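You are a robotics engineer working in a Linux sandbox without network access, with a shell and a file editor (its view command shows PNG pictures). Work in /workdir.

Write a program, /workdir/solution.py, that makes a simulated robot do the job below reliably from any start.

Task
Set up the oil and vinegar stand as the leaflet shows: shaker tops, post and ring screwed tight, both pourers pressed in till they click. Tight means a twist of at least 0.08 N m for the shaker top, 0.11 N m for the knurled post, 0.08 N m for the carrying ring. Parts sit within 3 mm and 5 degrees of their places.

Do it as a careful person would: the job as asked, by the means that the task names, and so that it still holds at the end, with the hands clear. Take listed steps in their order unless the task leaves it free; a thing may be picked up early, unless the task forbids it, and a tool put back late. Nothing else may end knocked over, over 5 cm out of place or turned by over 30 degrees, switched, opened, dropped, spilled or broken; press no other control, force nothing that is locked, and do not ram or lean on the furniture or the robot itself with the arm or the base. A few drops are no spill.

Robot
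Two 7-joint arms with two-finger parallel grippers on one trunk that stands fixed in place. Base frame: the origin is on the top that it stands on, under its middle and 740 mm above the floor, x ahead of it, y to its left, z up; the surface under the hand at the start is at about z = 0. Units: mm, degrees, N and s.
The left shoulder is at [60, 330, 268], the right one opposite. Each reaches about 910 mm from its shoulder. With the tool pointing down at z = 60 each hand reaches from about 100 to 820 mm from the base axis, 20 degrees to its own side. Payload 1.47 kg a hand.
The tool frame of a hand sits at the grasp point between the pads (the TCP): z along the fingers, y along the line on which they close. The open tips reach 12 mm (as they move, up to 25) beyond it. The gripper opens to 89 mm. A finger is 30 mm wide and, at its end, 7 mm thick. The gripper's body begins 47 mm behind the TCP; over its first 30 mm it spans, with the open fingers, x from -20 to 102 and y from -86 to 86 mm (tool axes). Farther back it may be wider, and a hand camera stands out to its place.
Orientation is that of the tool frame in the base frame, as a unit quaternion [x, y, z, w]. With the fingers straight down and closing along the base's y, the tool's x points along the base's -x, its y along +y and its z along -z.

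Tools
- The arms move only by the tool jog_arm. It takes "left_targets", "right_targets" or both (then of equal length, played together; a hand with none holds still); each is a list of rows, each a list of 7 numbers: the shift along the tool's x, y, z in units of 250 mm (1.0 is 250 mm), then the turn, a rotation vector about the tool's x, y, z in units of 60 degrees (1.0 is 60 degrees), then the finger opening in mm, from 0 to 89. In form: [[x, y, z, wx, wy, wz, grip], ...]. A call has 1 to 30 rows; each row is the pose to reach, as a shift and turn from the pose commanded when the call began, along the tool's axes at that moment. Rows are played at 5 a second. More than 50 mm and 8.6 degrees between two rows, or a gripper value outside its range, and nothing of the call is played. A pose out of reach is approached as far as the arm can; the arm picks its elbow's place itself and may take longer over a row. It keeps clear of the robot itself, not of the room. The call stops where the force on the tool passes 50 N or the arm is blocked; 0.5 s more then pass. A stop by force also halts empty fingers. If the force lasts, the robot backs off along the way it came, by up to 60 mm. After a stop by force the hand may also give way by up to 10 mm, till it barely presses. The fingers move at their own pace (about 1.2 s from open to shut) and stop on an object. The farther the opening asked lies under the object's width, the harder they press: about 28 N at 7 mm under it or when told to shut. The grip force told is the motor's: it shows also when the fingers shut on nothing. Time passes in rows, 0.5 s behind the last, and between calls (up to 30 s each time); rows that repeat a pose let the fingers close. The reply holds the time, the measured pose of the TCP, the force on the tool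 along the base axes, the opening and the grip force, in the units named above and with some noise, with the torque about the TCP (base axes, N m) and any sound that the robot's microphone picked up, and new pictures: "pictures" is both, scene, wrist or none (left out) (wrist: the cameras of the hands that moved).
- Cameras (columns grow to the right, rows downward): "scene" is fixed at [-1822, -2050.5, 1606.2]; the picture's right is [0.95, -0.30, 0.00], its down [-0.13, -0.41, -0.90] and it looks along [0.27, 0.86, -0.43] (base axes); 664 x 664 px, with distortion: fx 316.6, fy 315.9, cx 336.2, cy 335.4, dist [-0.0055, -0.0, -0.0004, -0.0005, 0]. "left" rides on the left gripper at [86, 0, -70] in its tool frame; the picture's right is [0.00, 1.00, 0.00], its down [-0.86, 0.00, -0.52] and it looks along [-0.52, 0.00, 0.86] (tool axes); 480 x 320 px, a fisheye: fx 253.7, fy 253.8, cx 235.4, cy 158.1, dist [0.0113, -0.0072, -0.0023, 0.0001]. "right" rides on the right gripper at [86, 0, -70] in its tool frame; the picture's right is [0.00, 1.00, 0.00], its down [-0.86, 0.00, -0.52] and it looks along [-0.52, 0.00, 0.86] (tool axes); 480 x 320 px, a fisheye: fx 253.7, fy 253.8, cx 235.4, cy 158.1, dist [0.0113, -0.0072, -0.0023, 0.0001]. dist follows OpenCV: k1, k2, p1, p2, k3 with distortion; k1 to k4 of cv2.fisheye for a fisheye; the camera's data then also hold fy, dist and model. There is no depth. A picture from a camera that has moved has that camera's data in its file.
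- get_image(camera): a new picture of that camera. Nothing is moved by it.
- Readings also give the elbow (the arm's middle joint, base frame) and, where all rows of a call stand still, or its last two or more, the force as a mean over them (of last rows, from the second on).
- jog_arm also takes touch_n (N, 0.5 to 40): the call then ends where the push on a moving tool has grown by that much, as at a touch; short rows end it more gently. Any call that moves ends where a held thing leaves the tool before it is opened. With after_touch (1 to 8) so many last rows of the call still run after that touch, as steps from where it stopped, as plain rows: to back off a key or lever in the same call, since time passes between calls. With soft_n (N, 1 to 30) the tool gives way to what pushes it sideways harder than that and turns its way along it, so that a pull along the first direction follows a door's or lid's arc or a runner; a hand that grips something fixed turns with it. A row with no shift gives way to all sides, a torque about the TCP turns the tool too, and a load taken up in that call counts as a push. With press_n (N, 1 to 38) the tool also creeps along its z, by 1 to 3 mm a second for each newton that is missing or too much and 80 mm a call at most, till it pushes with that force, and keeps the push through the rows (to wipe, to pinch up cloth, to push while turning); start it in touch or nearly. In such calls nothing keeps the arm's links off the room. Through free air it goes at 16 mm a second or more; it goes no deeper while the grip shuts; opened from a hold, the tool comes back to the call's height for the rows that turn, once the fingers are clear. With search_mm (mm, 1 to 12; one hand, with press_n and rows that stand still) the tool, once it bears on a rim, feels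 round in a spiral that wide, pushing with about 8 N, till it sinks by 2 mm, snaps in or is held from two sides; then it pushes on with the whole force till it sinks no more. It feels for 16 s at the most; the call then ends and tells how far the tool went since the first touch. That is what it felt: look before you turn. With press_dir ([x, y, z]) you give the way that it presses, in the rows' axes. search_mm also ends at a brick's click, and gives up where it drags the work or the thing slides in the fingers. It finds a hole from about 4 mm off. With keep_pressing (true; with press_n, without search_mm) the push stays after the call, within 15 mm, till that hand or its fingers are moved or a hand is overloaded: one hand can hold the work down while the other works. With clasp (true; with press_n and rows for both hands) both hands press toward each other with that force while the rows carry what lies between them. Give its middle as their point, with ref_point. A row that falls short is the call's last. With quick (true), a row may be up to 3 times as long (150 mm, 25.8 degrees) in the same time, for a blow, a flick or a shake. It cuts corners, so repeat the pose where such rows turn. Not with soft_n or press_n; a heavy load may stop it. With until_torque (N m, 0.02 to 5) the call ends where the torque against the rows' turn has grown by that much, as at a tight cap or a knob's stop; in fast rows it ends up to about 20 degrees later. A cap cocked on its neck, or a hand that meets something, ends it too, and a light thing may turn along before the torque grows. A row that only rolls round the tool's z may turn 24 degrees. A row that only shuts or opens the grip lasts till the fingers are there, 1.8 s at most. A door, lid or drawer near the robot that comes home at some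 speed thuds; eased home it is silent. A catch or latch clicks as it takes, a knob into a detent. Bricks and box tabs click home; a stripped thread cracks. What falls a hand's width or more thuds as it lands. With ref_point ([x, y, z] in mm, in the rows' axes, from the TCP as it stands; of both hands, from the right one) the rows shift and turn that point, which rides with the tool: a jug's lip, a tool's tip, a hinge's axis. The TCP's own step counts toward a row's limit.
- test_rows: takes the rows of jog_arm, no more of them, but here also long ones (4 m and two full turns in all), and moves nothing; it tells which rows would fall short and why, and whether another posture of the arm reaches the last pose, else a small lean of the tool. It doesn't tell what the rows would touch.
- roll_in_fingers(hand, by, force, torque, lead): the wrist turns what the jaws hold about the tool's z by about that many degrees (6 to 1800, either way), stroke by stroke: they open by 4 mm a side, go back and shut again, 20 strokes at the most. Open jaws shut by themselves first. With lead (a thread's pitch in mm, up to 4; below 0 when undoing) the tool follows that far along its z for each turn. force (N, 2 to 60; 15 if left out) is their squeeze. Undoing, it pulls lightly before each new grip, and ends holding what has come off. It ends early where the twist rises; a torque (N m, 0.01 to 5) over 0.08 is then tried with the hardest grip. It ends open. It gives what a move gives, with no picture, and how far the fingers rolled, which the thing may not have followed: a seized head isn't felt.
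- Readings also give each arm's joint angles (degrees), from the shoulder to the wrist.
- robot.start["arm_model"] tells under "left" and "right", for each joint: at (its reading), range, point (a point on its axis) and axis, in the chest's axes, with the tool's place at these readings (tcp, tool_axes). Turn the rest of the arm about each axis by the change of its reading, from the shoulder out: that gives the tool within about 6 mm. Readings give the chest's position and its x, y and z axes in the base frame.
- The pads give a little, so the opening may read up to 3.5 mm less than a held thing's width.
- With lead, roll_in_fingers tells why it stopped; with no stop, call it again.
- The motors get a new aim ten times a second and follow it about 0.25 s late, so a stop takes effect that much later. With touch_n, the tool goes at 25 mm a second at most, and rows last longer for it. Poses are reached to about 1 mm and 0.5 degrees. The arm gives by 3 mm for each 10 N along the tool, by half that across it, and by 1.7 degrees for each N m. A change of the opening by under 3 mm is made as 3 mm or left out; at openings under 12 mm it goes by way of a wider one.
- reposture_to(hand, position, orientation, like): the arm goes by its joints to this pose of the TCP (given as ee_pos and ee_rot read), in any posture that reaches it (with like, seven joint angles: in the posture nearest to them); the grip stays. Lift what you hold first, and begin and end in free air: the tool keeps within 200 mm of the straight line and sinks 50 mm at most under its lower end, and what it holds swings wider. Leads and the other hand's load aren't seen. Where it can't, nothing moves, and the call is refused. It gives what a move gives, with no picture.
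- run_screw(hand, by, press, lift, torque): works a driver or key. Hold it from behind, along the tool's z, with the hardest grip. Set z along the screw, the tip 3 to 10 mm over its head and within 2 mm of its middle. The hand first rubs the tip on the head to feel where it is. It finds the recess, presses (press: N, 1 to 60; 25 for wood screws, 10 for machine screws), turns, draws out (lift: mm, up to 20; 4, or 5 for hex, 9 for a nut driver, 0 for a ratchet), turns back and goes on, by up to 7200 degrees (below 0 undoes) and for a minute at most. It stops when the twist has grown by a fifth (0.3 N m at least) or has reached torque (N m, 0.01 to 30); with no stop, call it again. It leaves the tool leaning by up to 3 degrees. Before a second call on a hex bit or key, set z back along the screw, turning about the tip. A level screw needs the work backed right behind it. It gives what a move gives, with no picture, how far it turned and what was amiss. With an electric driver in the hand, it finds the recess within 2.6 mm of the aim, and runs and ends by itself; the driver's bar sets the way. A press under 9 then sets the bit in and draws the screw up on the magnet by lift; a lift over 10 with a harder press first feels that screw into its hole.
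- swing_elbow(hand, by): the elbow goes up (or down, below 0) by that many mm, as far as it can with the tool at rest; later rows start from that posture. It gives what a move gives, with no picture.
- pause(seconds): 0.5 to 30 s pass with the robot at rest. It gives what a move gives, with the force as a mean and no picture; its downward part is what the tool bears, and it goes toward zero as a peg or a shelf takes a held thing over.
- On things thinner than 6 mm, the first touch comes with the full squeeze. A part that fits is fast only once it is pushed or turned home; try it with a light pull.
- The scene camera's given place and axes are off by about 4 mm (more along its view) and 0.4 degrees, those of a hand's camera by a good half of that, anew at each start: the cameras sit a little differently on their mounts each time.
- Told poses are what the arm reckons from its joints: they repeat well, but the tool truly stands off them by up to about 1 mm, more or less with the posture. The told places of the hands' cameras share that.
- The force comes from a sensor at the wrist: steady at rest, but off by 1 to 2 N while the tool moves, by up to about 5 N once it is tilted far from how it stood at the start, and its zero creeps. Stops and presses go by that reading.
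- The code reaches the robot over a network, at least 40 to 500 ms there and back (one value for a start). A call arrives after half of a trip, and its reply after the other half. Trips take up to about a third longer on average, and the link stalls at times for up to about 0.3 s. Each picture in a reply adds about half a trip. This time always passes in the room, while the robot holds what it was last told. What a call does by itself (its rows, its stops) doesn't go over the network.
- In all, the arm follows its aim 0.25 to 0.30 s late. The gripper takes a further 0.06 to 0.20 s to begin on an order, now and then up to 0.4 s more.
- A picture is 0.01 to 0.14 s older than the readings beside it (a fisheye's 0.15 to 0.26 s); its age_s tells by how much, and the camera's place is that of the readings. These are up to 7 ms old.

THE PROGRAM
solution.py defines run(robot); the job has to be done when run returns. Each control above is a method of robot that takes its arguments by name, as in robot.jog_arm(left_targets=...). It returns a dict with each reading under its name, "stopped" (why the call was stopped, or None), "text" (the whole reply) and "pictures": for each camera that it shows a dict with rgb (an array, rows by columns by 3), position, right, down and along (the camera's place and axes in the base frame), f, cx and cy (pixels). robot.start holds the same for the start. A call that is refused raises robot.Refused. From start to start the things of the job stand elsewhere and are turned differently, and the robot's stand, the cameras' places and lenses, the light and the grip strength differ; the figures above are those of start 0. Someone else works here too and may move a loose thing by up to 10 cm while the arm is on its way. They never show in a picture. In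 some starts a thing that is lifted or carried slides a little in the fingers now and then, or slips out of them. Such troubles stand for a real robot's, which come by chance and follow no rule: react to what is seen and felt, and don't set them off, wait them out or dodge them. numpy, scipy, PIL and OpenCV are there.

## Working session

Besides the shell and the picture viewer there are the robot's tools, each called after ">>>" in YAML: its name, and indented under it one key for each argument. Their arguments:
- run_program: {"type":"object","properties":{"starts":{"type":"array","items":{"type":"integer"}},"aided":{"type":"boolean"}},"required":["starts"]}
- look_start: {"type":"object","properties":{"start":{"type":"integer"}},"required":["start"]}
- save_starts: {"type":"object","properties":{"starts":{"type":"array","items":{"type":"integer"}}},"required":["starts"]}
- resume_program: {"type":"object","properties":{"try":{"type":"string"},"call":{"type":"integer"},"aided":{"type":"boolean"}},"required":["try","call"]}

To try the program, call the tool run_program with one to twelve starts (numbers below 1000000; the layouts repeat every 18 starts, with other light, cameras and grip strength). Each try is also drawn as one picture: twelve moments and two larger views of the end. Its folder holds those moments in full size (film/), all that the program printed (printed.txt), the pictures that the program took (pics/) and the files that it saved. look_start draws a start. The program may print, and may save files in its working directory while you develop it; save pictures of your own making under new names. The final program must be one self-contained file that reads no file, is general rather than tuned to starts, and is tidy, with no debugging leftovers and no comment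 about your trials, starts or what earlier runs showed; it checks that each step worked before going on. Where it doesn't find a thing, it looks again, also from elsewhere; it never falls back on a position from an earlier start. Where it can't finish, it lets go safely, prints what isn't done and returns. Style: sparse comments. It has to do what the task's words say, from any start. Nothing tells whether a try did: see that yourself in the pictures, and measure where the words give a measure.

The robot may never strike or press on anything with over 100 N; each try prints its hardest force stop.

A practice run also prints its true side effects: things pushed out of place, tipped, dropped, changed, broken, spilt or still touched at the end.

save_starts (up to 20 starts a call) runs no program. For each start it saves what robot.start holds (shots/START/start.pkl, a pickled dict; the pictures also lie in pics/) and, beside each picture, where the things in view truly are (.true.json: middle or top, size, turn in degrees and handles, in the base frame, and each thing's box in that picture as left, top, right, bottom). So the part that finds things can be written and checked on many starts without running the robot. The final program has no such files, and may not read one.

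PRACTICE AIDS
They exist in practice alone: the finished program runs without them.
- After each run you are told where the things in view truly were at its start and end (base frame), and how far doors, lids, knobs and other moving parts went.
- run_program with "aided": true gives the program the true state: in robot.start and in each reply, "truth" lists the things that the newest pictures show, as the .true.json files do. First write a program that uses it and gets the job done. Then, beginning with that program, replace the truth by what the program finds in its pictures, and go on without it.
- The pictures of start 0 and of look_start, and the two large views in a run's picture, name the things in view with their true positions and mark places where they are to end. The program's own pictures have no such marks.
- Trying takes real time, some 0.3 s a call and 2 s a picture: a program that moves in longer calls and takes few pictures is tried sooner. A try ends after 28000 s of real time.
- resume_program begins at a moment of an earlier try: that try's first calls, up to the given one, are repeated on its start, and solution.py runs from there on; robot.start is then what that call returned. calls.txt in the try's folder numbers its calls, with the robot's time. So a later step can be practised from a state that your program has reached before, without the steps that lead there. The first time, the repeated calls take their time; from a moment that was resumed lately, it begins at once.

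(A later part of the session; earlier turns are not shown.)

```bash
cd /workdir && cat src/a_geom.py src/b_shapes.py src/c_arm.py
```

```text
"""Sets up the oil and vinegar stand: finds the parts with the hand cameras, then fits them in the leaflet's order."""
from collections import namedtuple
from copy import copy

import cv2
import numpy as np
from scipy.sparse.csgraph import dijkstra
from scipy.spatial.distance import cdist
from scipy.spatial.transform import Rotation

HANDS = ('left', 'right')
OPEN = 89.0
FRONT, WALL = -390, 490  # the table's edges, from the middle of the stand
UP = np.array([0, 0, 1.])
RNG = np.random.default_rng(0)


class Trouble(Exception):
    """A step did not go as planned."""


# ---------------------------------------------------------------- poses (4 x 4, mm and degrees)

def unit(v):
    return v / (np.linalg.norm(v, axis=-1, keepdims=True) + 1e-12)


def frame(position=(0, 0, 0), turn=(0, 0, 0)):
    position, turn = np.broadcast_arrays(np.asarray(position, float), np.asarray(turn, float))
    T = np.tile(np.eye(4), turn.shape[:-1] + (1, 1))
    T[..., :3, :3] = Rotation.from_rotvec(np.radians(turn).reshape(-1, 3)).as_matrix().reshape(turn.shape + (3,))
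    T[..., :3, 3] = position
    return T


def at(x=0, y=0, z=0):
    return frame(np.stack(np.broadcast_arrays(x, y, z), -1))


def rot_y(angle):
    return frame(turn=np.multiply.outer(angle, [0, 1, 0]))


def rot_z(angle):
    return frame(turn=np.multiply.outer(angle, [0, 0, 1]))


def turn_of(T):
    return Rotation.from_matrix(T[..., :3, :3]).as_rotvec(degrees=True)


def inv(T):
    return np.linalg.inv(T)


def apply(T, points):
    return points @ np.swapaxes(T[..., :3, :3], -1, -2) + T[..., None, :3, 3]


def length(v):
    return np.linalg.norm(v, axis=-1)


def angle_between(a, b):
    return np.degrees(np.arccos(np.clip(np.sum(unit(a) * unit(b), -1), -1, 1)))


def pointing_down(yaw, pitch=0):
    """A positive pitch raises the camera's side of the hand."""
    return rot_z(yaw) @ rot_y(180 + np.asarray(pitch))


def between(A, B, step, angle):
    """Poses on the straight way from A to B, without A."""
    D = inv(A) @ B
    shift, turn = D[:3, 3], turn_of(D)
    n = int(max(length(shift) / step, length(turn) / angle)) + 1
    share = np.arange(1, n + 1)[:, None] / n
    return A @ frame(share * shift, share * turn)


# ---------------------------------------------------------------- shapes

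WHITE, BLACK, GREEN, RED, BRASS, WOOD, TABLE, FINGER, HOLE, UNSEEN = range(10)
# How a material stands out at its outline: the change of red, green and blue. The first four take any contrast.
TINTS = np.zeros((10, 3))
TINTS[[BRASS, WOOD, FINGER, HOLE]] = [.7, .7, -1.4], [1.4, -.7, -.7], [-.6, -.6, -.6], [-.6, -.6, -.6]


def slab(x0, x1, y0, y1, z0, z1, kind=WHITE):
    """A solid is an upright box or cone: middle x, y, z, half sizes, lower and upper radius, material."""
    return [(x0 + x1) / 2, (y0 + y1) / 2, (z0 + z1) / 2, abs(x1 - x0) / 2, abs(y1 - y0) / 2, (z1 - z0) / 2, 0, 0, kind]


def square(half, z0, z1, kind=WHITE, x=0, y=0):
    return slab(x - half, x + half, y - half, y + half, z0, z1, kind)


def drum(r, z0, z1, kind=WHITE, x=0, y=0):
    return [x, y, (z0 + z1) / 2, 0, 0, (z1 - z0) / 2, r, r, kind]


def cones(outline, kind=WHITE):
    return [[0, 0, (z0 + z1) / 2, 0, 0, (z1 - z0) / 2, r0, r1, kind] for (r0, z0), (r1, z1) in zip(outline, outline[1:])]


def distance_to(solids, points):
    d = points[:, None] - solids[:, :3]
    radius = solids[:, 6] + (solids[:, 7] - solids[:, 6]) * np.clip(.5 + .5 * d[..., 2] / solids[:, 5], 0, 1)
    dx, dy, dz = np.moveaxis(np.abs(d) - solids[:, 3:6], -1, 0)
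    across = np.hypot(np.maximum(dx, 0), np.maximum(dy, 0)) + np.minimum(np.maximum(dx, dy), 0) - radius
    return (np.hypot(np.maximum(across, 0), np.maximum(dz, 0)) + np.minimum(np.maximum(across, dz), 0)).min(-1)


def along_line(a, b, spacing):
    n = max(1, int(length(b - a) / spacing))
    return a + (np.arange(n)[:, None] + .5) / n * (b - a)


def round_about(radius, spacing):
    a = np.linspace(0, 2 * np.pi, max(8, int(2 * np.pi * radius / spacing)), endpoint=False)
    return np.c_[np.cos(a), np.sin(a), 0 * a]


def on_solids(solids, turns, heights):
    """Points on the walls of the solids, at so many turns round them and at heights from -1 to 1."""
    ring = np.c_[np.cos(2 * np.pi * turns), np.sin(2 * np.pi * turns), 0 * turns]
    radius = solids[..., 6] + (heights + 1) / 2 * (solids[..., 7] - solids[..., 6])
    box = ring / np.abs(ring).max(1, keepdims=True) + heights[:, None] * UP
    return solids[..., :3] + ring * radius[..., None] + box * solids[..., 3:6]


def solid_edges(solid, eye, spacing):
    """Rows of point, direction, outward direction and tint along the edges of a solid that face the eye.
    A solid that hardly tapers has a rim at its wider end, a true cone has none."""
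    middle, (a, b, c, r0, r1), kind = solid[:3], solid[3:8], int(solid[8])
    creases, lines = [], []
    if a:
        corners = middle + np.array([[a, b, 0], [-a, b, 0], [-a, -b, 0], [a, -b, 0]])
        for p, q in zip(corners, np.roll(corners, 1, 0)):
            face = unit(np.cross(UP, q - p))
            creases += [(along_line(p, q, spacing) + c * end, face, end) for end in (UP, -UP)]
            creases.append((along_line(p - c * UP, p + c * UP, spacing), face, unit(p - q)))
    else:
        if abs(r1 - r0) < .2:
            ring = round_about(r0, spacing)
            creases += [(middle + r * ring + c * end, ring, end) for r, end in ((r1, UP), (r0, -UP)) if r == max(r0, r1)]
        e = eye - middle
        cosine = ((r0 + r1) / 2 + e[2] * (r1 - r0) / (2 * c)) / (np.hypot(*e[:2]) + 1e-9)
        for sign in (1, -1) if abs(cosine) < .98 else ():
            heading = np.arctan2(e[1], e[0]) + sign * np.arccos(cosine)
            side = np.array([np.cos(heading), np.sin(heading), 0])
            p, q = middle - c * UP + r0 * side, middle + c * UP + r1 * side
            lines.append((along_line(p, q, spacing), unit(q - p), side))
    for points, one, two in creases:
        points, one, two = np.broadcast_arrays(points, one, two)
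        facing = [np.sum((eye - points) * face, 1) > 0 for face in (one, two)]
        keep = facing[0] | facing[1] if kind < BRASS or kind == HOLE else facing[0] ^ facing[1]
        lines.append((points[keep], np.cross(one, two)[keep], one[keep] if kind == HOLE else (one + two)[keep]))
    return [np.hstack(np.broadcast_arrays(*line, TINTS[kind])) for line in lines]


class Thing:
    """A rigid thing made of solids, and perhaps a hoop (radius, wire radius, height) in its x-z plane.
    It may ride on a host. Its pose is None while it is not found. It counts as found in one of its rests
    when a share of its edges as great as its sharpness shows in the pictures."""
    host = hoop = None
    rests, hunches = [at()], []
    sharpness, handled, front = .6, False, FRONT

    def __init__(self, name, solids, pose=None):
        self.name, self.solids, self.local, hoop = name, np.array(solids, float), pose, self.hoop
        self.hull = self.solids
        if hoop:
            outer = hoop[0] + hoop[1]
            self.hull = np.vstack([self.solids, slab(-outer, outer, -hoop[1], hoop[1], hoop[2] - outer, hoop[2] + outer, BRASS)])
        half = self.hull[:, 3:6] + self.hull[:, 6:8].max(1, keepdims=True) * [1, 1, 0]
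        self.low, self.high = (self.hull[:, :3] - half).min(0), (self.hull[:, :3] + half).max(0)
        self.shell = on_solids(self.hull[:, None], np.tile(np.arange(16) / 16, 3), np.repeat([-1, 0, 1], 16))
        self.skin, self.skin_kinds = self.spread_skin(length(half) * np.where(self.hull[:, 8] <= TABLE, 1, 1e-6))

    def spread_skin(self, shares, n=64):
        """Points spread evenly just under the surface, and their materials."""
        i = np.arange(n)
        solids = self.hull[np.searchsorted(np.cumsum(shares) / shares.sum(), (i + .5) / n)]
        solids[:, 3:8] = np.maximum(.96 * solids[:, 3:8] - 1, solids[:, 3:8] / 2)
        points = on_solids(solids, i * .618, np.clip(4 * (i * .414 % 1) - 2, -1, 1))
        if self.hoop:
            on_hoop = solids[:, 3] > 0
            points[on_hoop] = self.hoop[0] * round_about(on_hoop.sum(), 6.28)[:, [0, 2, 1]] + [0, 0, self.hoop[2]]
        return points, solids[:, 8].astype(int)

    @property
    def pose(self):
        if self.host is None:
            return self.local
        return None if self.host.pose is None else self.host.pose @ self.local

    @pose.setter
    def pose(self, pose):
        self.local = pose if self.host is None else inv(self.host.pose) @ pose

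    def place_on(self, base):
        """The pose on a thing that carries this one, directly or not; None if it does not."""
        if self is base:
            return at()
        below = self.host.place_on(base) if isinstance(self.host, Thing) else None
        return None if below is None else below @ self.local

    def ride_on(self, host):
        pose, self.host = self.pose, host
        self.pose = pose

    @property
    def middle(self):
        return apply(self.pose, (self.low + self.high)[None] / 2)[0]

    def distance(self, points, far=100, solids=None):
        local = apply(inv(self.pose), points.reshape(-1, 3))
        near = ((local > self.low - far) & (local < self.high + far)).all(1)
        d = np.full(len(local), 1e3)
        d[near] = distance_to(self.hull if solids is None else solids, local[near])
        return d.reshape(points.shape[:-1])

    def hides(self, points, eye):
        middle, size = self.middle, length(self.high - self.low) / 2
        way = unit(eye - points)
        nearest = np.sum((middle - points) * way, 1)
        passing = length(points + nearest[:, None] * way - middle) < size
        steps = np.maximum(nearest[passing, None] - size, 0) + np.linspace(1, 2 * size, int(min(size, 70)))
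        steps = np.minimum(steps, length(eye - points[passing])[:, None])
        hidden = np.zeros(len(points), bool)
        samples = points[passing, None] + steps[..., None] * way[passing, None]
        hidden[passing] = (self.distance(samples, 0, self.solids) < -.3).any(1)
        return hidden

    def edges(self, eye, spacing):
        out = [line for solid in self.solids if solid[8] not in (TABLE, UNSEEN) for line in solid_edges(solid, eye, spacing)]
        if self.hoop:
            ring = round_about(self.hoop[0], spacing)[:, [0, 2, 1]]
            core, tangent = ring * self.hoop[0] + [0, 0, self.hoop[2]], np.cross(ring, [0, 1, 0])
            for side in np.multiply.outer([1, -1], unit(np.cross(tangent, eye - core))):
                out.append(np.hstack(np.broadcast_arrays(core + self.hoop[1] * side, tangent, side, TINTS[BRASS])))
        return np.vstack(out)

    def balls(self):
        out = []
        for x, y, z, a, b, c, r0, r1, _ in self.hull:
            r = max(a, b, r0, r1)
            if c > 2:
                out += [[x, y, z + dz, r] for dz in np.linspace(-1, 1, int(c / r) + 1) * max(c - r, 0)]
        return np.array(out)


class Ground:
    """The table with things on it, as a map of heights."""

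    def __init__(self, things):
        self.heights = np.zeros((2000, 2000), np.float32)
        for points in sorted((p for thing in things for p in apply(thing.pose, thing.shell)), key=lambda p: p[:, 2].max()):
            cv2.fillConvexPoly(self.heights, cv2.convexHull(np.int32(points[:, :2] + 1000)), points[:, 2].max())

    def depth(self, points):
        """How far the points lie under the surface."""
        x, y = np.moveaxis(np.int32(points[..., :2] + 1000).clip(0, 1999), -1, 0)
        return self.heights[y, x] - points[..., 2]

    def settle(self, thing, poses):
        return at(z=self.depth(apply(poses, thing.skin)).max(-1) + 1) @ poses


def tip_reach(opening):
    """How far the finger tips lie beyond the TCP."""
    return np.sqrt(55 ** 2 - (opening / 2 - 9) ** 2) - 30


FINGER_ENDS = [slab(-14.75, 14.75, side * 44.9, side * 52.5, -6, 12, FINGER) for side in (1, -1)]


def hand_solids(opening):
    tip, y = tip_reach(opening), opening / 2
    return [slab(-22, 22, -50, 50, -120, -58)] + [solid for side in (1, -1) for solid in (
        slab(-16.5, 16.5, side * (y - .5), side * (y + 12), tip - 50, tip + 1),
        slab(-20, 20, side * (y + 1), side * (y + 44), tip - 110, tip - 42))]


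def hand_balls(opening):
    tip, y = tip_reach(opening), opening / 2
    finger = [[x, y + 3.5, tip - 3.5, 3.5] for x in (-12, 0, 12)]
    finger += [[x, y + 6.5, tip - dz, 7] for x in (-9, 9) for dz in (18, 32, 46)]
    finger += [[0, y + 12, tip - 58, 15], [0, y + 31, tip - 73, 16], [0, 30, -68, 24], [0, 22, -110, 32]]
    body = [[0, 0, -68, 24], [-38, 0, -101, 24], [88, 0, -80, 24], [58, 0, -110, 18], [0, 0, -155, 48],
            [0, 0, -205, 42], [0, 0, -250, 45]]
    return np.vstack([finger, np.multiply(finger, [1, -1, 1, 1]), body])


# ---------------------------------------------------------------- arms

FOLDED = np.array([0, -45, 0, 125, 0, 100, 0.])


class Arm:
    """One arm's kinematics, with the third joint kept still (at zero the elbow is up), and its jog commands."""

    def __init__(self, robot, side, readings):
        self.robot, self.side, self.readings = robot, side, readings
        model = readings['arm_model'][side]
        chest = at(*readings['chest position'])
        chest[:3, :3] = np.transpose(readings['chest axes'])
        self.zero = np.array(model['at'])
        self.limits = np.array(model['range']) + [4, -4]
        self.limits[5, 0] = 12
        self.points = apply(chest, np.array(model['point']))
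        self.axes = unit(np.array(model['axis']) @ chest[:3, :3].T)
        self.cross = np.cross(np.eye(3), self.axes[:, None])
        tool = at(*model['tcp'])
        tool[:3, :3] = np.transpose(model['tool_axes'])
        self.tool = chest @ tool
        self.base = self.points[0] * [1, 1, 0]
        self.outward = np.sign(self.forward(FOLDED[None])[2][0, 3, 1] * self.base[1])
        self.aim, self.grip = self.pose, min(self.width, OPEN)
        self.load = self.hold = self.held_width = None
        self.heard = ''
        self.parked, self.failed = FOLDED, np.zeros((0, 7))

    def read(self, name):
        return np.array(self.readings[f'{self.side}_{name}'], float)

    @property
    def pose(self):
        return frame(self.read('ee_pos'), Rotation.from_quat(self.read('ee_rot')).as_rotvec(degrees=True))

    @property
    def joints(self):
        return self.read('joint angles')

    @property
    def width(self):
        return float(self.read('width'))

    def forward(self, q):
        """Tool poses, joint points and joint axes for rows of joint angles."""
        a = np.radians(q - self.zero)[:, :, None, None]
        turns = np.eye(3) + np.sin(a) * self.cross + (1 - np.cos(a)) * (self.cross @ self.cross)
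        T = np.tile(np.eye(4), (len(q), 1, 1))
        points, axes = np.empty((2, len(q), 7, 3))
        R, t = T[:, :3, :3], T[:, :3, 3]
        for i in range(7):
            points[:, i], axes[:, i] = R @ self.points[i] + t, R @ self.axes[i]
            R[:] = R @ turns[:, i]
            t[:] = points[:, i] - R @ self.points[i]
        return T @ self.tool, points, axes

    def facing(self, points):
        d = points - self.base
        return np.degrees(np.arctan2(d[..., 1], d[..., 0])) * np.sign(self.axes[0, 2])

    def solve(self, poses, seed=None):
        """Joint angles for the poses, and which of the poses are within reach."""
        poses = poses.reshape(-1, 4, 4)
        q = np.zeros((len(poses), 7)) + ([0, 0, 0, 105, 0, 75, 0] if seed is None else seed)
        if seed is None:
            q[:, 0] = self.facing(poses[:, :3, 3] - 250 * poses[:, :3, 2])
            T, _, axes = self.forward(q)
            D = inv(T) @ poses
            roll = np.degrees(np.arctan2(D[:, 1, 0] - D[:, 0, 1], D[:, 0, 0] + D[:, 1, 1]))
            q[:, 6] = roll * np.sign(np.sum(axes[:, 6] * T[:, :3, 2], 1))
        left = np.arange(len(q))
        for _ in range(25):
            if not len(left):
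                break
            T, points, axes = self.forward(q[left])
            miss = np.hstack([(poses[left, :3, 3] - T[:, :3, 3]) / 300, np.radians(turn_of(poses[left] @ inv(T)))])
            J = np.concatenate([np.cross(axes, T[:, None, :3, 3] - points) / 300, axes], 2)
            J[:, 2] = 0
            step = (J @ np.linalg.solve(J.transpose(0, 2, 1) @ J + 2e-3 * np.eye(6), miss[..., None]))[..., 0]
            q[left] += np.degrees(step / np.maximum(1, 2 * np.abs(step).max(1, keepdims=True)))
            left = left[np.abs(miss).max(1) > 5e-4]
        q = (q + 180) % 360 - 180
        ok = self.allows(q)
        ok[left] = False
        return q, ok

    def allows(self, q):
        return ((q > self.limits[:, 0]) & (q < self.limits[:, 1])).all(-1) & (q[..., 3] > 24)

    def shuns(self, q):
        """Whether the postures are close to one that the arm failed to take."""
        return (np.abs(q[:, None] - self.failed)[..., :6].max(-1) < 8).any(1)

    def links(self, q):
        """Tool poses, and balls round the upper arm and the forearm; the last two are housings that stand out sideways."""
        T, points, axes = self.forward(q)
        shoulder, elbow, wrist = points[:, 1], points[:, 3], points[:, 5]
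        bend = wrist + axes[:, 4] * np.sum((elbow - wrist) * axes[:, 4], 1, keepdims=True)
        centres = [wrist + (bend - wrist) * k for k in (0, .2, .4, .6, .8, 1)]
        centres += [elbow, points[:, 2], (points[:, 2] + shoulder) / 2, (wrist + T[:, :3, 3] - 247 * T[:, :3, 2]) / 2]
        centres += [elbow + 62 * self.outward * axes[:, 3], bend + 35 * self.outward * axes[:, 3]]
        return T, np.stack(centres, 1), np.array([55, 48, 48, 50, 50, 50, 62, 62, 68, 52, 48, 48.])

    def balls(self, q, opening, load=None):
        T, centres, radii = self.links(q)
        hand = hand_balls(opening) if load is None else np.vstack([hand_balls(opening), load])
        return np.hstack([centres, apply(T, hand[:, :3])]), np.r_[radii, hand[:, 3]]

    def load_balls(self):
        if self.load is None:
            return None
        balls = self.load.balls()
        return np.c_[apply(self.load.local, balls[:, :3]), balls[:, 3]]

    def spill_angle(self, q):
        if self.load is None or not self.load.spills:
            return np.zeros(len(q))
        return angle_between((self.forward(q)[0] @ self.load.local)[:, :3, 2], UP)

    def levelled(self, q):
        """Postures near to these in which an open vessel in the hand stands upright."""
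        if not self.spill_angle(q).any():
            return q
        poses = self.forward(q)[0]
        axis = (poses @ self.load.local)[:, :3, 2]
        righting = frame(turn=unit(np.cross(axis, UP)) * angle_between(axis, UP)[:, None])
        poses[:, :3, :3] = (righting @ poses)[:, :3, :3]
        q, ok = self.solve(poses, q)
        return q[ok]

    def call(self, tool, **options):
        try:
            reply = getattr(self.robot, tool)(**options)
        except self.robot.Refused as refusal:
            raise Trouble(f'{tool} was refused: {refusal}')
        self.readings.update(reply)
        self.heard += str(reply.get('heard', ''))
        return reply

    def lost_load(self):
        return self.load is not None and self.width < self.held_width - 4

    def jog(self, poses, hold=0, **options):
        """Plays the poses as rows. Returns the reply; only a stop that the options ask for is no trouble."""
        D = inv(self.aim) @ poses
        rows = np.c_[D[:, :3, 3] / 250, turn_of(D) / 60, np.full(len(D), self.grip)].tolist()
        reply = self.call('jog_arm', pictures='none', **{f'{self.side}_targets': rows + rows[-1:] * hold}, **options)
        short = any('out of reach' in key for key in reply)
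        self.aim = self.pose if reply['stopped'] or short or 'press_n' in options else poses[-1]
        if reply['stopped'] and not ('asked' in reply['stopped'] or 'press_n' in options) or short:
            raise Trouble(reply['stopped'] or 'out of reach')
        return reply

    def follow(self, poses, hold=0, **options):
        for start in range(0, len(poses), 26):
            reply = self.jog(poses[start:start + 26], hold if start + 26 >= len(poses) else 0, **options)
            if reply['stopped']:
                break
        return reply

    def straight(self, pose, step=25, hold=0, **options):
        return self.follow(between(self.aim, pose, step, 5), hold, **options)

        self.grip = float(np.clip(opening, 0, OPEN))
        return self.jog(self.aim[None])

    def repose(self, q):
        pose = self.forward(q[None])[0][0]
        self.failed = np.vstack([self.failed, q])
        reply = self.call('reposture_to', hand=self.side, position=pose[:3, 3].tolist(), like=q.tolist(),
                          orientation=Rotation.from_matrix(pose[:3, :3]).as_quat().tolist())
        self.failed = self.failed[:-1]
        self.aim = self.pose if reply['stopped'] else pose
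        if reply['stopped'] or self.lost_load():
            raise Trouble(reply['stopped'] or f'the {self.load.name} slipped out')
```

```bash
cd /workdir && cat src/d_view.py src/e_parts.py
```

```text
# ---------------------------------------------------------------- pictures

def told_pose(picture):
    pose = at(*picture['position'])
    pose[:3, :3] = Rotation.from_matrix(np.transpose([picture[k] for k in ('right', 'down', 'along')])).as_matrix()
    return pose


class View:
    """One fisheye picture, with the camera's pose and the things that stood in its way."""

    def __init__(self, picture, pose, blockers=()):
        self.pose, self.blockers = pose, blockers
        self.focal, self.centre = np.array([picture['f'], picture['fy']]), np.array([picture['cx'], picture['cy']])
        self.lens = np.r_[picture['dist'][::-1], 1]
        self.image = 130 * np.log(cv2.GaussianBlur(np.asarray(picture['rgb'], np.float32), (0, 0), .6) + 30)

    @property
    def eye(self):
        return self.pose[:3, 3]

    def project(self, points):
        p = (points - self.eye) @ self.pose[:3, :3]
        r = np.hypot(p[..., 0], p[..., 1]) + 1e-9
        angle = np.arctan2(r, p[..., 2])
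        bent = angle * np.polyval(self.lens, np.minimum(angle, 1.2) ** 2)
        return p[..., :2] * (bent / r)[..., None] * self.focal + self.centre

    def pixels(self):
        return np.dstack(np.indices(self.image.shape[:2])[::-1])

    def rays(self):
        p = (self.pixels() - self.centre) / self.focal
        angle = bent = length(p)[..., None] + 1e-9
        for _ in range(3):
            angle = bent / np.polyval(self.lens, angle ** 2)
        return np.dstack([p * np.sin(angle) / bent, np.cos(angle)]) @ self.pose[:3, :3].T

    def inside(self, uv, border=3):
        size = np.array(self.image.shape[1::-1]) - 1
        return ((uv > border) & (uv < size - border)).all(-1) & (length((uv - self.centre) / self.focal) < 1.04)

    def sample(self, image, uv):
        uv = uv.astype(np.float32)
        return cv2.remap(image, uv[..., 0], uv[..., 1], cv2.INTER_LINEAR, borderMode=cv2.BORDER_REPLICATE)

    def covered(self, things, grow=2, kind=None):
        """The pixels that the things, or their solids of one kind, cover."""
        mask = np.zeros(self.image.shape[:2], np.uint8)
        for thing in things:
            for points in apply(thing.pose, thing.shell if kind is None else thing.shell[thing.hull[:, 8] == kind]):
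                points = points[angle_between(points - self.eye, self.pose[:3, 2]) < 85]
                if len(points) > 2:
                    cv2.fillConvexPoly(mask, cv2.convexHull(np.rint(self.project(points)).astype(np.int32)), 1)
        return cv2.dilate(mask, np.ones((2 * grow + 1,) * 2, np.uint8)) > 0

    def visible_edges(self, thing, others):
        spacing = max(1.5, length(thing.middle - self.eye) / 80)
        edges = thing.edges(apply(inv(thing.pose), self.eye[None])[0], spacing)
        world = apply(thing.pose, edges[:, :3])
        keep = self.inside(self.project(world))
        for blocker in [thing, *self.blockers, *others]:
            keep[keep] = ~blocker.hides(world[keep], self.eye)
        return edges[keep]

    def across_edges(self, pose, edges, reach):
        """Where the edge points fall, their outward normals, and the contrast at half-pixel steps along these."""
        points, tangents, outward, tints = np.hsplit(edges, 4)
        uv, ahead, out = self.project(apply(pose, np.stack([points, points + .2 * tangents, points + .2 * outward])))
        normals = unit(ahead - uv) @ [[0, 1], [-1, 0]]
        normals *= np.sign(np.sum(normals * (out - uv), 1, keepdims=True))
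        offsets = np.arange(-reach - .5, reach + .75, .5)
        colours = self.sample(self.image, uv[:, None] + offsets[:, None] * normals[:, None])
        drop = colours[:, :-2] - colours[:, 2:]
        plain = np.where(tints.any(1), .3, 1)[:, None] * length(drop)
        return uv, normals, np.maximum(np.sum(drop * tints[:, None], -1), plain)


def nearest_edge(contrast):
    """Offset in pixels and contrast of the best peak near the middle of each row."""
    n, size = contrast.shape
    offsets = (np.arange(size) - size // 2) / 2
    peak = np.zeros((n, size))
    middle = contrast[:, 1:-1]
    peak[:, 1:-1] = middle * ((middle >= contrast[:, :-2]) & (middle > contrast[:, 2:]))
    best = np.clip(np.argmax(np.sqrt(peak) * np.exp(-offsets ** 2 / 4), 1), 1, size - 2)
    a, b, c = (contrast[np.arange(n), best + k] for k in (-1, 0, 1))
    return offsets[best] + np.clip((c - a) / (4 * (2 * b - a - c) + 1e-6), -.3, .3), peak[np.arange(n), best]


def fit(thing, views, sigma, pivot=None, others=()):
    """Moves the thing, by shifts and turns of about sigma in the pivot's axes, till its edges meet the pictures'.
    Returns the share of its visible edges that found one, or NaN if it is out of sight."""
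    pivot = at(*thing.middle) if pivot is None else pivot
    start, sigma, move = inv(pivot) @ thing.pose, np.array(sigma, float), np.zeros(6)

    def posed(moves):
        return pivot @ frame(moves[..., :3] * sigma[:3], moves[..., 3:] * sigma[3:]) @ start

    def measure(reach):
        slopes, contrasts = [], []
        for view, edges in seen:
            uv, normals, contrast = view.across_edges(thing.pose, edges, reach)
            shifted = view.project(apply(posed(move + .01 * np.eye(6)), edges[:, :3]))
            slopes.append(np.sum((shifted - uv) * normals, -1).T / .01)
            contrasts.append(contrast)
        return np.vstack(slopes), np.vstack(contrasts)

    for spread in (1.1, .3):
        seen = [(view, edges) for view in views if len(edges := view.visible_edges(thing, others))]
        if sum(len(edges) for _, edges in seen) < 12:
            return np.nan
        slopes, contrast = measure(40)
        some = RNG.permutation(len(slopes))[:350]
        slopes, contrast = slopes[some] * spread, contrast[some] / (contrast[some] + 20)
        scale, best = np.sqrt(np.mean(np.sum(slopes ** 2, 1))), np.zeros((1, 6))
        for share in (1, .35, .12):
            blur = np.clip(.5 * share * scale, 1, 5)
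            score = cv2.GaussianBlur(contrast, (0, 1), blur) - .7 * cv2.GaussianBlur(contrast, (0, 1), 3 * blur + 4)
            trials = np.vstack([best, best[RNG.integers(len(best), size=1200)] + share * RNG.normal(size=(1200, 6))])
            columns = np.clip(np.rint(2 * trials @ slopes.T + 80).astype(int), 0, 160)
            merit = score[np.arange(len(slopes)), columns].mean(1) - .001 * np.sum((move + spread * trials) ** 2, 1)
            best = trials[np.argsort(-merit)[:10]]
        move = move + spread * best[0]
        thing.pose = posed(move)
    for _ in range(4):
        slopes, contrast = measure(3)
        offset, strength = nearest_edge(contrast)
        weight = strength / (strength + 15) / (1 + (offset / .6) ** 2) ** 2
        weighted = slopes.T * weight
        move = move + np.linalg.solve(weighted @ slopes + np.eye(6), weighted @ offset - move)
        thing.pose = posed(move)
    return float(np.mean((np.abs(offset) < 1) & (strength > 7)))


# ---------------------------------------------------------------- the things of the job

# A part is gripped at spot, where it is width wide, with the finger tips depth beyond that point.
# Pitch 0 is a hand that comes down the spot's z axis; one that comes from the side sits higher by shift.
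Hold = namedtuple('Hold', 'spot width depth shift pitches')
FROM_ABOVE = (0, 15, -15, 30, -30, 45, 60, 75, 90, 105)
ANY_WAY = (0, 30, -30, 45, -45, 60, -60, 75, -75, 90, -90, 105, -105, 120, -120, 135, -135, 150, -150, 180)


class Part(Thing):
    """A part with z along its axis and a seat on its base. The first hold serves to fit it, the others only to move
    it, and finish to drive it home. It enters its seat by overlap and then goes home by travel.
    Its guises are the turns about its axis in which it looks different."""
    rolls = spins = np.arange(0, 360, 15)
    turns = travel = turned = 0
    spills, finish, guises = False, None, [0]

    def __init__(self, name, base, seat, colour=WHITE):
        super().__init__(name, [[*solid[:8], solid[8] or colour] for solid in self.solids])
        self.base, self.seat = base, seat


class Shaker(Part):
    solids = [square(17.05, 0, 45.9), drum(12.2, 45.9, 57), drum(9.6, 56, 57, HOLE)]
    holds = [Hold(at(z=37), 34, 9, 0, FROM_ABOVE), Hold(at(z=25), 34, 9, 0, ANY_WAY)]
    rolls = spins = np.arange(0, 360, 90)
    rests = [at(), at(z=17) @ rot_y(90)]
    overlap, spills, sharpness = 16, True, .5


class Top(Part):
    solids = [drum(16, 0, 15), drum(12, 15, 17, UNSEEN)]
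    holds = [Hold(at(z=9), 32.8, 5, 14, FROM_ABOVE), Hold(at(z=8), 32.8, 6, 0, ANY_WAY)]
    rests = [at(), at(z=16.5) @ rot_y(90), at(z=17) @ rot_y(180)]
    overlap, turns, travel, finish = 5, 1.5, 3.5, holds[0]


class Post(Part):
    solids = [drum(8.6, 0, 14, BRASS), drum(5.8, 14, 106, BRASS), drum(9.9, 106, 129.5, BRASS),
              drum(3.1, 129.5, 139.5, BRASS)]
    holds = [Hold(at(z=118), 20, 9, 0, FROM_ABOVE), Hold(at(z=70), 12, 7, 0, ANY_WAY)]
    rests = [at(z=5), at(z=9) @ rot_y(89.4)]
    overlap, turns, travel, sharpness, finish = 7, 3, 4, .53, holds[0]


class Ring(Part):
    solids, hoop = [drum(8.7, 0, 13.5, BRASS), drum(5, 13.5, 18, UNSEEN)], (16.9, 2.8, 36)
    holds = [Hold(at(z=36), 40.7, 6, -5, (98, 90, 82, 105)), Hold(at(z=7), 17.6, 7, 0, ANY_WAY),
             Hold(frame([0, 0, 28], [-8, 0, 0]) @ rot_y(90), 57, 6, 0, (90, -90))]
    rolls, guises = np.array([90, 270]), range(0, 180, 15)
    rests = [at(z=10.6) @ rot_y(98) @ rot_z(90)]
    overlap, turns, travel, sharpness, finish = 6, 3, 4, .52, Hold(at(z=36), 6.5, 4, 0, ())


class Bottle(Part):
    solids = [*cones([(22.45, 0), (22.35, 70), (20.8, 81), (16.1, 89), (10.7, 95), (10.8, 116)]), drum(8.6, 115, 116, HOLE)]
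    holds = [Hold(at(z=106), 22, 8, 6, FROM_ABOVE), Hold(at(z=55), 45.5, 12, 0, ANY_WAY)]
    rests = [at(), at(z=23) @ rot_y(90)]
    overlap, spills, sharpness = 20, True, .4


class Pourer(Part):
    solids = [*cones([(5.6, 0), (7.8, 17.4)], WOOD), drum(10.9, 17.4, 28.5), *cones([(3.6, 28.5), (1.5, 62)])]
    holds = [Hold(at(z=23), 21.6, 8, 11, (90, 82, 98, 75, 105)), Hold(at(z=23), 21.6, 8, 0, ANY_WAY),
             Hold(at(z=31) @ rot_y(90), 62, 8, 0, (0, 180))]
    rests = [at(z=11) @ rot_y(90)]
    overlap, travel, sharpness = 15, 1, .67
    finish = Hold(at(z=28.5), 13, -4, 0, ())


class Leaflet(Thing):
    """A folded sheet that stands like a tent behind the stand; z runs up its front."""
    solids = [slab(-210, 210, 0, 1, 0, 305), slab(-209, 209, 2, 100, 0, 290, UNSEEN), slab(-220, 220, 0, 1, -13, -12, TABLE),
              *(slab(x, x + 1, 0, 1, -10, 150, TABLE) for x in (-221, 220))]
    rests = [frame([0, -95, 0], [-29.5, 0, 0])]
    sharpness, front = .72, 110


SQUARE_SEATS = [(-45.5, -36.2), (45.5, -36.2)]
ROUND_SEATS = [(-58.2, 30), (58.2, 30)]
STUD = (0, 12)
PLINTH = [slab(-100, 100, -70, 70, 17.8, 18.8), slab(-99, 99, -69, 69, 0, 17, UNSEEN),
          drum(3.5, 19, 31.5, BRASS, *STUD),
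          *(square(20.2, 19, 36.2, BRASS, *xy) for xy in SQUARE_SEATS),
          *(drum(26.5, 19, 40.2, BRASS, *xy) for xy in ROUND_SEATS)]
BLOCK = [slab(-100, 100, -28, 28, 0, 20, WOOD)]
MAST = [drum(52, 0, 45), drum(38, 45, 92), slab(-105, 72, -25, 25, 90, 110),
        *(slab(-60 - z / 4, 42 - z / 4.5, -20, 20, z, z + 130) for z in range(110, 900, 130))]
```

```bash
cd /workdir && cat src/f_cell.py src/g_find.py
```

```text
# ---------------------------------------------------------------- getting about

HOVER, RISE, APART = 60, 25, 128
Plan = namedtuple('Plan', 'cost arm pose joints opening hold')


class Cell:
    """The arms, what stands round them, and the ways between."""

    def __init__(self, robot):
        self.readings = dict(robot.start)
        self.arms = [Arm(robot, side, self.readings) for side in HANDS]
        feet = [drum(r, 0, z, WHITE, *arm.base[:2]) for arm in self.arms for r, z in ((67, 18), (52, 215))]
        self.trunk = Thing('trunk', MAST + feet, at())
        self.things = []
        self.floor = self.doubt = 0
        self.table = None
        self.walls = np.array([[0, 1, 0, 480], [0, -1, 0, 480], [-.707, .707, 0, 580], [-.707, -.707, 0, 580]])

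    def found(self):
        return [thing for thing in self.things if thing.pose is not None]

    def on_table(self, points, margin=0, front=FRONT):
        if self.table is None:
            return length(points - [300, 0, 0]) < 400 - margin
        x, y, _ = np.moveaxis(apply(inv(self.table), points), -1, 0)
        return np.min([640 - np.abs(x), y - front, WALL - y, points[..., 0] + 130], 0) > margin

    def assembly(self, base):
        """The base and all that rides on it as one thing, and the found things that are no part of that."""
        places = {thing: place for thing in self.things if (place := thing.place_on(base)) is not None}
        whole = base
        if len(places) > 1:
            whole = Thing(base.name, np.vstack([t.solids + np.r_[p[:3, 3], [0] * 6] for t, p in places.items()]), base.pose)
        return whole, [thing for thing in self.found() if thing not in places]

    def ground(self, without):
        return Ground([self.trunk, *(thing for thing in self.assembly(without)[1] if not isinstance(thing.host, Arm))])

    def other(self, arm):
        return self.arms[arm is self.arms[0]]

    def gaps(self, arm, q, opening, load=None, other=None):
        """The free space round the arm, and round what it holds, for each row of joint angles."""
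        centres, radii = arm.balls(q, opening, load)
        d = np.minimum((centres @ self.walls[:, :3].T + self.walls[:, 3]).min(-1), centres[..., 2] - self.floor)
        d += 8 * ((radii < 4) & (d > 4))
        for thing in [self.trunk, *self.found()]:
            if thing is not arm.load:
                d = np.minimum(d, thing.distance(centres))
        theirs = self.other(arm).links((self.other(arm).joints if other is None else other)[None])
        axis = np.vstack([theirs[1][0, :-2], self.other(arm).points[1], apply(theirs[0], UP * [[0], [-90], [-170]])[0]])
        d = np.minimum(d, cdist(centres.reshape(-1, 3), axis).min(1).reshape(d.shape) - APART)
        return (d - radii * np.where(radii > 15, 1.12, 1)).min(1)

    def set_table(self, plinth):
        """Takes the table to lie in line with the stand, with the wall behind, and finds each arm a rest out of the way."""
        self.table, inward = plinth, -plinth[:3, 1]
        self.walls = np.r_[inward, WALL - inward @ plinth[:3, 3]][None]
        q = np.array([[q1, *fold] for q1 in range(-90, 31, 10) for fold in (FOLDED[1:], (-14, 0, 88, 0, 106, 0))], float)
        for arm in self.arms:
            merit = np.minimum(length(arm.forward(q)[0][:, :2, 3] - plinth[:2, 3]), 520) - np.abs(q[:, 0]) + 2 * q[:, 1]
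            arm.parked = q[np.argmax(merit + 20 * np.minimum(self.gaps(arm, q, OPEN, other=FOLDED), 35))]

    def route(self, arm, goal):
        """Joint waypoints to the goal, from a roadmap whose edges are checked only when a shortest way uses them."""
        ends, load = np.array([arm.joints, goal]), arm.load_balls()
        poses = arm.forward(ends)[0]
        tight = self.gaps(arm, ends, arm.width, load) - 1
        shifts = [at(z=z) @ poses @ at(z=-back) for z, back in ((40, 0), (90, 0), (150, 0), (240, 0), (0, 70), (90, 70))]
        near, ok = arm.solve(np.array(shifts), np.tile(ends, (len(shifts), 1)))
        near = near[ok]

        def clear(q):
            away = np.abs(q[:, None] - ends).max(-1)
            ok = self.gaps(arm, q, arm.width, load) >= np.minimum((tight + margin / 35 * away).min(1), margin)
            return ok & (arm.spill_angle(q) < arm.spill_angle(ends).max() + 20)

        def free(a, b):
            q = np.linspace(a, b, int(np.abs(b - a).max() / 1.5) + 2)
            between_ends = np.abs(q[:, None] - ends).max(-1).min(1) > 15
            return not arm.shuns(q[between_ends]).any() and clear(q[1::7]).all() and clear(q).all()

        for spread, margin in ((12, 22), (30, 22), (20, 14), (50, 14), (20, 7), (50, 7)):
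            mixed = ends[0] + RNG.uniform(-.3, 1.3, (120, 1)).clip(0, 1) * (ends[1] - ends[0])
            mixed += spread * RNG.normal([0, -.5, 0, -.3, 0, 0, 0], [1, 1, 0, 1, 1, 1, 1], (120, 7))
            extra = np.vstack([near, arm.levelled(mixed[arm.allows(mixed)])])
            nodes = np.vstack([ends, extra[clear(extra) & ~arm.shuns(extra)]])
            hands = arm.forward(nodes)[0][:, :3, 3]
            cost = cdist(nodes, nodes, 'chebyshev') + cdist(hands, hands) / 5 + 20
            checked = set()
            for _ in range(400):
                total, after = dijkstra(cost, indices=1, return_predecessors=True)
                if np.isinf(total[0]):
                    break
                path = [0]
                while path[-1] != 1:
                    path.append(after[path[-1]])
                for i, j in zip(path, path[1:]):
                    if (i, j) not in checked and not free(nodes[i], nodes[j]):
                        cost[i, j] = cost[j, i] = 0
                        break
                    checked.add((i, j))
                else:
                    return nodes[path]
        raise Trouble(f'no free way for the {arm.side} arm')

    def travel(self, arm, goal):
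        path = self.route(arm, goal)
        for a, b in zip(path, path[1:]):
            for parts in range(1, 9):
                q = np.linspace(a, b, 2 * parts + 1)
                hands = arm.forward(q)[0][:, :3, 3]
                if length(hands[1::2] - (hands[:-1:2] + hands[2::2]) / 2).max() < 35 and np.abs(q[2] - q[0]).max() < 150:
                    break
            for stop in q[2::2] if np.abs(b - a).max() > .5 else ():
                arm.repose(stop)

    def take_turn(self, arm, goal):
        """Brings the arm to the goal, once the other one is out of the way."""
        other = self.other(arm)
        if other.load is None and np.abs(other.joints - other.parked).max() > 5:
            self.travel(other, other.parked)
        self.travel(arm, goal)

    def rate(self, arm, poses, starts, opening):
        """Joint angles at the starts, and the cost of the straight ways from there to the poses."""
        q, ok = arm.solve(poses)
        begin = q.copy()
        begin[ok], reached = arm.solve(starts[ok], q[ok])
        ok[ok] = reached & (np.abs(begin - q)[ok].max(1) < 40)
        cost = np.full(len(q), np.inf)
        if ok.any():
            gaps = [self.gaps(arm, (q + k * (begin - q))[ok], opening, other=self.other(arm).parked) for k in (0, .3, .6, 1)]
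            gap = np.minimum(np.min(gaps, 0), gaps[-1] - 4)
            slack = np.minimum(q[ok] - arm.limits[:, 0], arm.limits[:, 1] - q[ok]).min(1).clip(0, q[ok, 3] - 20)
            cost[ok] = np.where(gap > 1, 60 / np.maximum(gap, 1), np.inf) + 20 / (slack + 2)
        cost[arm.shuns(begin) | arm.shuns(q)] += 20
        return begin, cost + np.abs(begin - arm.joints).max(1) / 80 + self.doubt * RNG.random(len(q))

    def pick_options(self, arm, part, hold, ground):
        """For each pitch, the best way to take the part, with the finger tips kept off the ground."""
        slides = [0] if hold is part.holds[0] else [0, -10, 10]
        pitch, slide, roll = (a.reshape(-1, len(part.rolls)) for a in np.meshgrid(hold.pitches, slides, part.rolls))
        tip = tip_reach(hold.width)
        poses = part.pose @ hold.spot @ pointing_down(roll, pitch)
        poses = poses @ at(x=slide + hold.shift * np.sin(np.radians(pitch)), z=hold.depth - tip)
        corners = np.array([[x, y * (hold.width / 2 + 7), tip] for x in (-15, 15) for y in (-1, 1)])
        back = (1.5 + ground.depth(apply(poses, corners)).max(-1)).clip(0) / np.maximum(-poses[..., 2, 2], .1)
        poses, ok = poses @ at(z=-back), (back < hold.depth - 2.2) & (poses[..., 2, 2] < .1)
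        best = {}
        for spare, extra in ((26, 0), (11, 4)):
            q, cost = np.zeros(ok.shape + (7,)), np.full(ok.shape, np.inf)
            q[ok], cost[ok] = self.rate(arm, poses[ok], poses[ok] @ at(z=-HOVER), hold.width + spare)
            cost += extra + np.abs(slide) / 3 + angle_between(poses[..., :3, 2], -UP) / 8
            for i, j in enumerate(cost.argmin(1)):
                if cost[i, j] < (best[i].cost if i in best else np.inf):
                    best[i] = Plan(cost[i, j], arm, poses[i, j], q[i, j], hold.width + spare, hold)
        return list(best.values())

    def plan_place(self, arm, part, seats, held, hold):
        """The best of the seats for a part that the tool holds at the pose held, in the part's frame."""
        poses, opening = seats @ held, hold.width + 10
        q, cost = self.rate(arm, poses, at(z=part.overlap + RISE) @ poses, opening)
        ok = np.isfinite(cost)
        cost[ok] += self.rate(arm, poses[ok], poses[ok] @ at(z=-HOVER), opening)[1]
        cost += isinstance(part, Ring) * 8 * (np.abs(seats[:, :3, 0] @ seats[0, :3, 0]) < .99)
        i = cost.argmin()
        return Plan(cost[i] / 2, arm, poses[i], q[i], opening, hold)

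    def plan_pick(self, part, seats, holds):
        """The cheapest grasp that also serves to put the part on one of the seats."""
        ground = self.ground(part)
        plans = [pick._replace(cost=pick.cost + self.plan_place(arm, part, seats, inv(part.pose) @ pick.pose, hold).cost)
                 for arm in self.arms for hold in holds for pick in self.pick_options(arm, part, hold, ground)]
        return min((plan for plan in plans if plan.cost < 70), key=lambda plan: plan.cost, default=None)

    def free_spots(self, part, near):
        """Poses of the part at rest on the table, well away from all else, the nearest first."""
        spots = RNG.uniform([150, -450, 0], [650, 450, 0], (600, 3))
        others = [thing for thing in [self.trunk, *self.found()] if thing is not part]
        room = np.min([thing.distance(spots + [0, 0, 15], 200) for thing in others], 0)
        spots = spots[(room > 45 + part.high[2] / 2) & self.on_table(spots, 130) & (apply(inv(self.table), spots)[:, 1] < 190)]
        for spot in spots[np.argsort(length(spots - near) + 200 * RNG.random(len(spots)))][:30]:
            rests = part.rests[:1] if part.spills else part.rests[isinstance(part, Post):]
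            rest = rot_z(RNG.uniform(0, 360)) @ rests[RNG.integers(len(rests))]
            yield at(*spot - apply(rest, [[0, 0, part.high[2] / 2]])[0] * [1, 1, 0]) @ rest

    def plan_detour(self, part, seats):
        """A grasp and a place on the table from which the part is easier to fit."""
        start, fallback = part.pose, None
        for spot in self.free_spots(part, part.middle):
            stops = spot @ rot_z(part.rolls - part.rolls[0])
            plan = self.plan_pick(part, stops, part.holds)
            if plan:
                part.pose = spot
                onward = self.plan_pick(part, seats, part.holds[:1])
                part.pose = start
                if onward and onward.cost < 35:
                    return plan, stops
                if not fallback or spot[2, 2] > fallback[1][0, 2, 2]:
                    fallback = plan, stops
        return fallback or (None, None)

    def plan_strokes(self, grip, opening):
        """The arm with the widest free range of rolls about a grip from above; these rolls, and their joints."""
        plans = []
        for arm in self.arms:
            rolls = np.arange(0, 360, 6.)
            poses = grip @ rot_z(rolls)
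            q, cost = self.rate(arm, poses, poses @ at(z=-HOVER), opening)
            free = np.isfinite(cost) & (cost <= max(25, cost.min() + 8))
            joined = free & np.roll(free, 1) & (np.abs(q - np.roll(q, 1, 0)).max(1) < 20)
            for first in np.nonzero(free & ~joined)[0]:
                n = np.argmin(np.roll(joined, -first - 1)) + 1
                busy = np.abs(arm.joints - arm.parked).max() > 5
                plans.append((n * (2 if busy else 1), arm, rolls[first] + 6 * np.arange(n), np.roll(q, -first, 0)[:n]))
        if not plans:
            raise Trouble('no room to turn the hand')
        return max(plans, key=lambda plan: plan[0])[1:]


# ---------------------------------------------------------------- finding things

# Lightness, yellowness and redness of each material, counted from the table's, and how much they vary.
TONES = np.float32([[1 / 3, 1 / 3, 1 / 3], [.5, .5, -1], [.65, -1.35, .7]])
MATERIALS = [([40, 27, 0], [45, 9, 5]), ([-145, 11, 3], [38, 11, 6]), ([-90, 67, -44], [42, 28, 20]),
             ([-115, 46, 41], [42, 20, 20]), ([-20, 108, -36], [55, 30, 14]), ([-10, 83, -3], [45, 20, 8])]
COMPASS = round_about(12, 2 * np.pi)[:, :2]


def density(tones, mean, spread):
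    spread = np.float32(spread)
    return np.prod((1 + ((tones - np.float32(mean)) / spread) ** 2 / 6) ** -3.5 / spread, -1)


class Evidence:
    """For each pixel of a view and each material: 0.5 if it shows there, -0.5 if not, 0 if known things leave it open."""

    def __init__(self, view, things):
        self.view, self.rays, self.doubtful, self.searched = view, view.rays(), [], set()
        self.maps = np.zeros(self.rays.shape[:2] + (TABLE + 1,), np.float32)
        ground = view.eye - self.rays * view.eye[2] / np.minimum(self.rays[..., 2:], -.01)
        blocked = view.covered(view.blockers, 3) | ~view.inside(view.pixels(), 1)
        table = (length(ground - [330, 0, 0]) < 420) & (ground[..., 0] > 30) & ~blocked & ~view.covered(things)
        if table.sum() < 1500:
            return
        tones = view.image @ TONES.T
        light, yellow, _ = np.median(tones[table], 0)
        tones -= np.median(tones[table & (tones[..., 1] <= yellow) & (tones[..., 0] > light - 60)], 0)
        weight = np.exp(-length(tones / np.float32([50, 9, 7])) ** 2)
        sums = cv2.GaussianBlur(np.dstack([tones * weight[..., None], weight]), (0, 0), 12)
        local = tones - np.minimum(sums[..., :3] / (sums[..., 3:] + .02), np.float32([70, 9, 9]))
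        bare, shaded, scuffed = (density(local, [0, 0, 0], [10, 4, 3]), density(local, [-35, 0, 0], [25, 5, 4]),
                                 density(local, [5, 25, 0], [10, 18, 4]))
        odds = np.dstack([density(tones, *material) for material in MATERIALS] + [4 * bare + shaded + .15 * scuffed])
        self.maps[~blocked] = (odds / (odds.sum(-1, keepdims=True) + 1e-8) - .5)[~blocked]
        self.doubtful = [thing for thing in things if self.bare_share(thing) > .35]
        for thing in things:
            self.explain(thing)

    def bare_share(self, thing):
        """How much of the thing lies where the picture shows the table."""
        return np.mean(self.lookup(self.view.project(apply(thing.pose, thing.skin[thing.skin_kinds != TABLE])), TABLE) > .2)

    def explain(self, thing):
        """A known thing may hide anything. Other materials than its own count only before the plinth and the block."""
        for kind in np.unique(thing.hull[:, 8]).astype(int):
            unexplained = np.arange(TABLE + 1) != kind
            unexplained[[WOOD, TABLE]] &= kind != BRASS, False
            pixels = self.view.covered([thing], 2, kind)
            self.maps[pixels] = self.maps[pixels].clip(0) * unexplained * (not isinstance(thing, (Leaflet, Part)))

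    def lookup(self, uv, kinds):
        u, v = np.moveaxis(np.rint(uv).astype(int), -1, 0)
        return self.maps[v.clip(0, self.maps.shape[0] - 1), u.clip(0, self.maps.shape[1] - 1), kinds]

    def likeness(self, thing, poses):
        """From 0 to 1: whether the thing's materials show where the poses put them, with table round about."""
        shown = self.lookup(self.view.project(apply(poses, thing.skin)), thing.skin_kinds)
        groups = thing.skin_kinds[:, None] == np.unique(thing.skin_kinds)
        shares = ((shown + .5) * (shown != 0)) @ groups / (np.where(shown == 0, .3, 1) @ groups)
        uv = self.view.project(apply(poses, thing.shell[:, np.r_[0:16:2, 32:48:2]].reshape(-1, 3)))
        margin = 3 + 400 / length(poses[:, None, None, :3, 3] - self.view.eye)
        around = np.take_along_axis(uv, (uv @ COMPASS.T).argmax(1)[..., None], 1) + margin * COMPASS
        return shares.prod(1) ** (1 / shares.shape[1]) * np.sqrt(.5 + self.lookup(around, TABLE).mean(1))

    def guesses(self, thing, rests, n):
        """Poses at rest that put some point of the thing on a pixel of its material."""
        beside = cv2.GaussianBlur(self.maps[..., TABLE] + .5, (0, 0), 5) ** 2 * (self.rays[..., 2] < -.3)
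        points = RNG.integers(len(thing.skin), size=n)
        pixels = np.zeros(n, int)
        for kind in np.unique(thing.skin_kinds):
            weight = np.cumsum(self.maps[..., kind].clip(0) * beside, dtype=float)
            these = thing.skin_kinds[points] == kind
            pixels[these] = np.searchsorted(weight, RNG.random(these.sum()) * weight[-1])
        poses = rot_z(RNG.uniform(0, 360, n)) @ np.array(rests)[RNG.integers(len(rests), size=n)]
        rays, offsets = self.rays.reshape(-1, 3)[pixels], apply(poses, thing.skin[points, None])[:, 0]
        poses[:, :3, 3] += self.view.eye + rays * (offsets[:, 2:] - self.view.eye[2]) / rays[:, 2:] - offsets
        return poses[thing.skin_kinds[points] != TABLE]


def candidates(thing, source, evidence, rests, possible, ground=None):
    """Distinct poses of the thing that suit the source picture, each moved to where it suits all the evidence best.
    With a ground they may lean and lie on what stands there."""
    middle, size = (thing.low + thing.high) / 2, length(thing.high - thing.low)
    if ground:
        rests = frame(turn=RNG.normal(0, 15, (300, 3))) @ np.array(rests)[RNG.integers(len(rests), size=300)]
        rests = at(z=RNG.uniform(0, 22, 300) - apply(rests, thing.skin)[..., 2].min(1)) @ rests
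    poses = source.guesses(thing, rests, 16000)
    poses = ground.settle(thing, poses) if ground else poses
    poses = poses[possible(apply(poses, thing.skin[::4]))][:3000]
    scores = source.likeness(thing, poses)
    if not (scores > .1).any():
        return []
    for share, keep, tries in ((1, 40, 25), (.6, 20, 40), (.3, 8, 60), (.15, 4, 80), (.08, 4, 80)):
        poses = poses[np.argsort(-scores)[:300]]
        places = apply(poses, middle[None])
        crowded = np.tril(cdist(places[:, 0], places[:, 0]) < size / 3, -1).sum(1)
        order = np.argsort(crowded // (keep // 5 + 1), kind='stable')[:keep]
        poses, places, keep = poses[order], places[order], len(order)
        shifts, turns = RNG.normal(size=(2, keep, tries, 3)) * share
        shifts *= (size / 12 + 3) * (1 - UP)
        turns *= 1500 / (size + 20) * (1 if ground else UP)
        turns[..., 2] += 90 * RNG.integers(4, size=(keep, tries)) * (RNG.random((keep, tries)) < .2)
        shifts[:, 0] = turns[:, 0] = 0
        trials = frame(places + shifts, turns * UP) @ frame(turn=turns * (1 - UP)) @ frame(-places) @ poses[:, None]
        trials = ground.settle(thing, trials) if ground else trials
        totals = sum(each.likeness(thing, trials.reshape(-1, 4, 4)) for each in evidence).reshape(keep, tries)
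        totals *= possible(apply(trials, thing.skin[::4]))
        poses, scores = trials[np.arange(keep), totals.argmax(1)], totals.max(1)
    return poses[np.argsort(-scores)]
```

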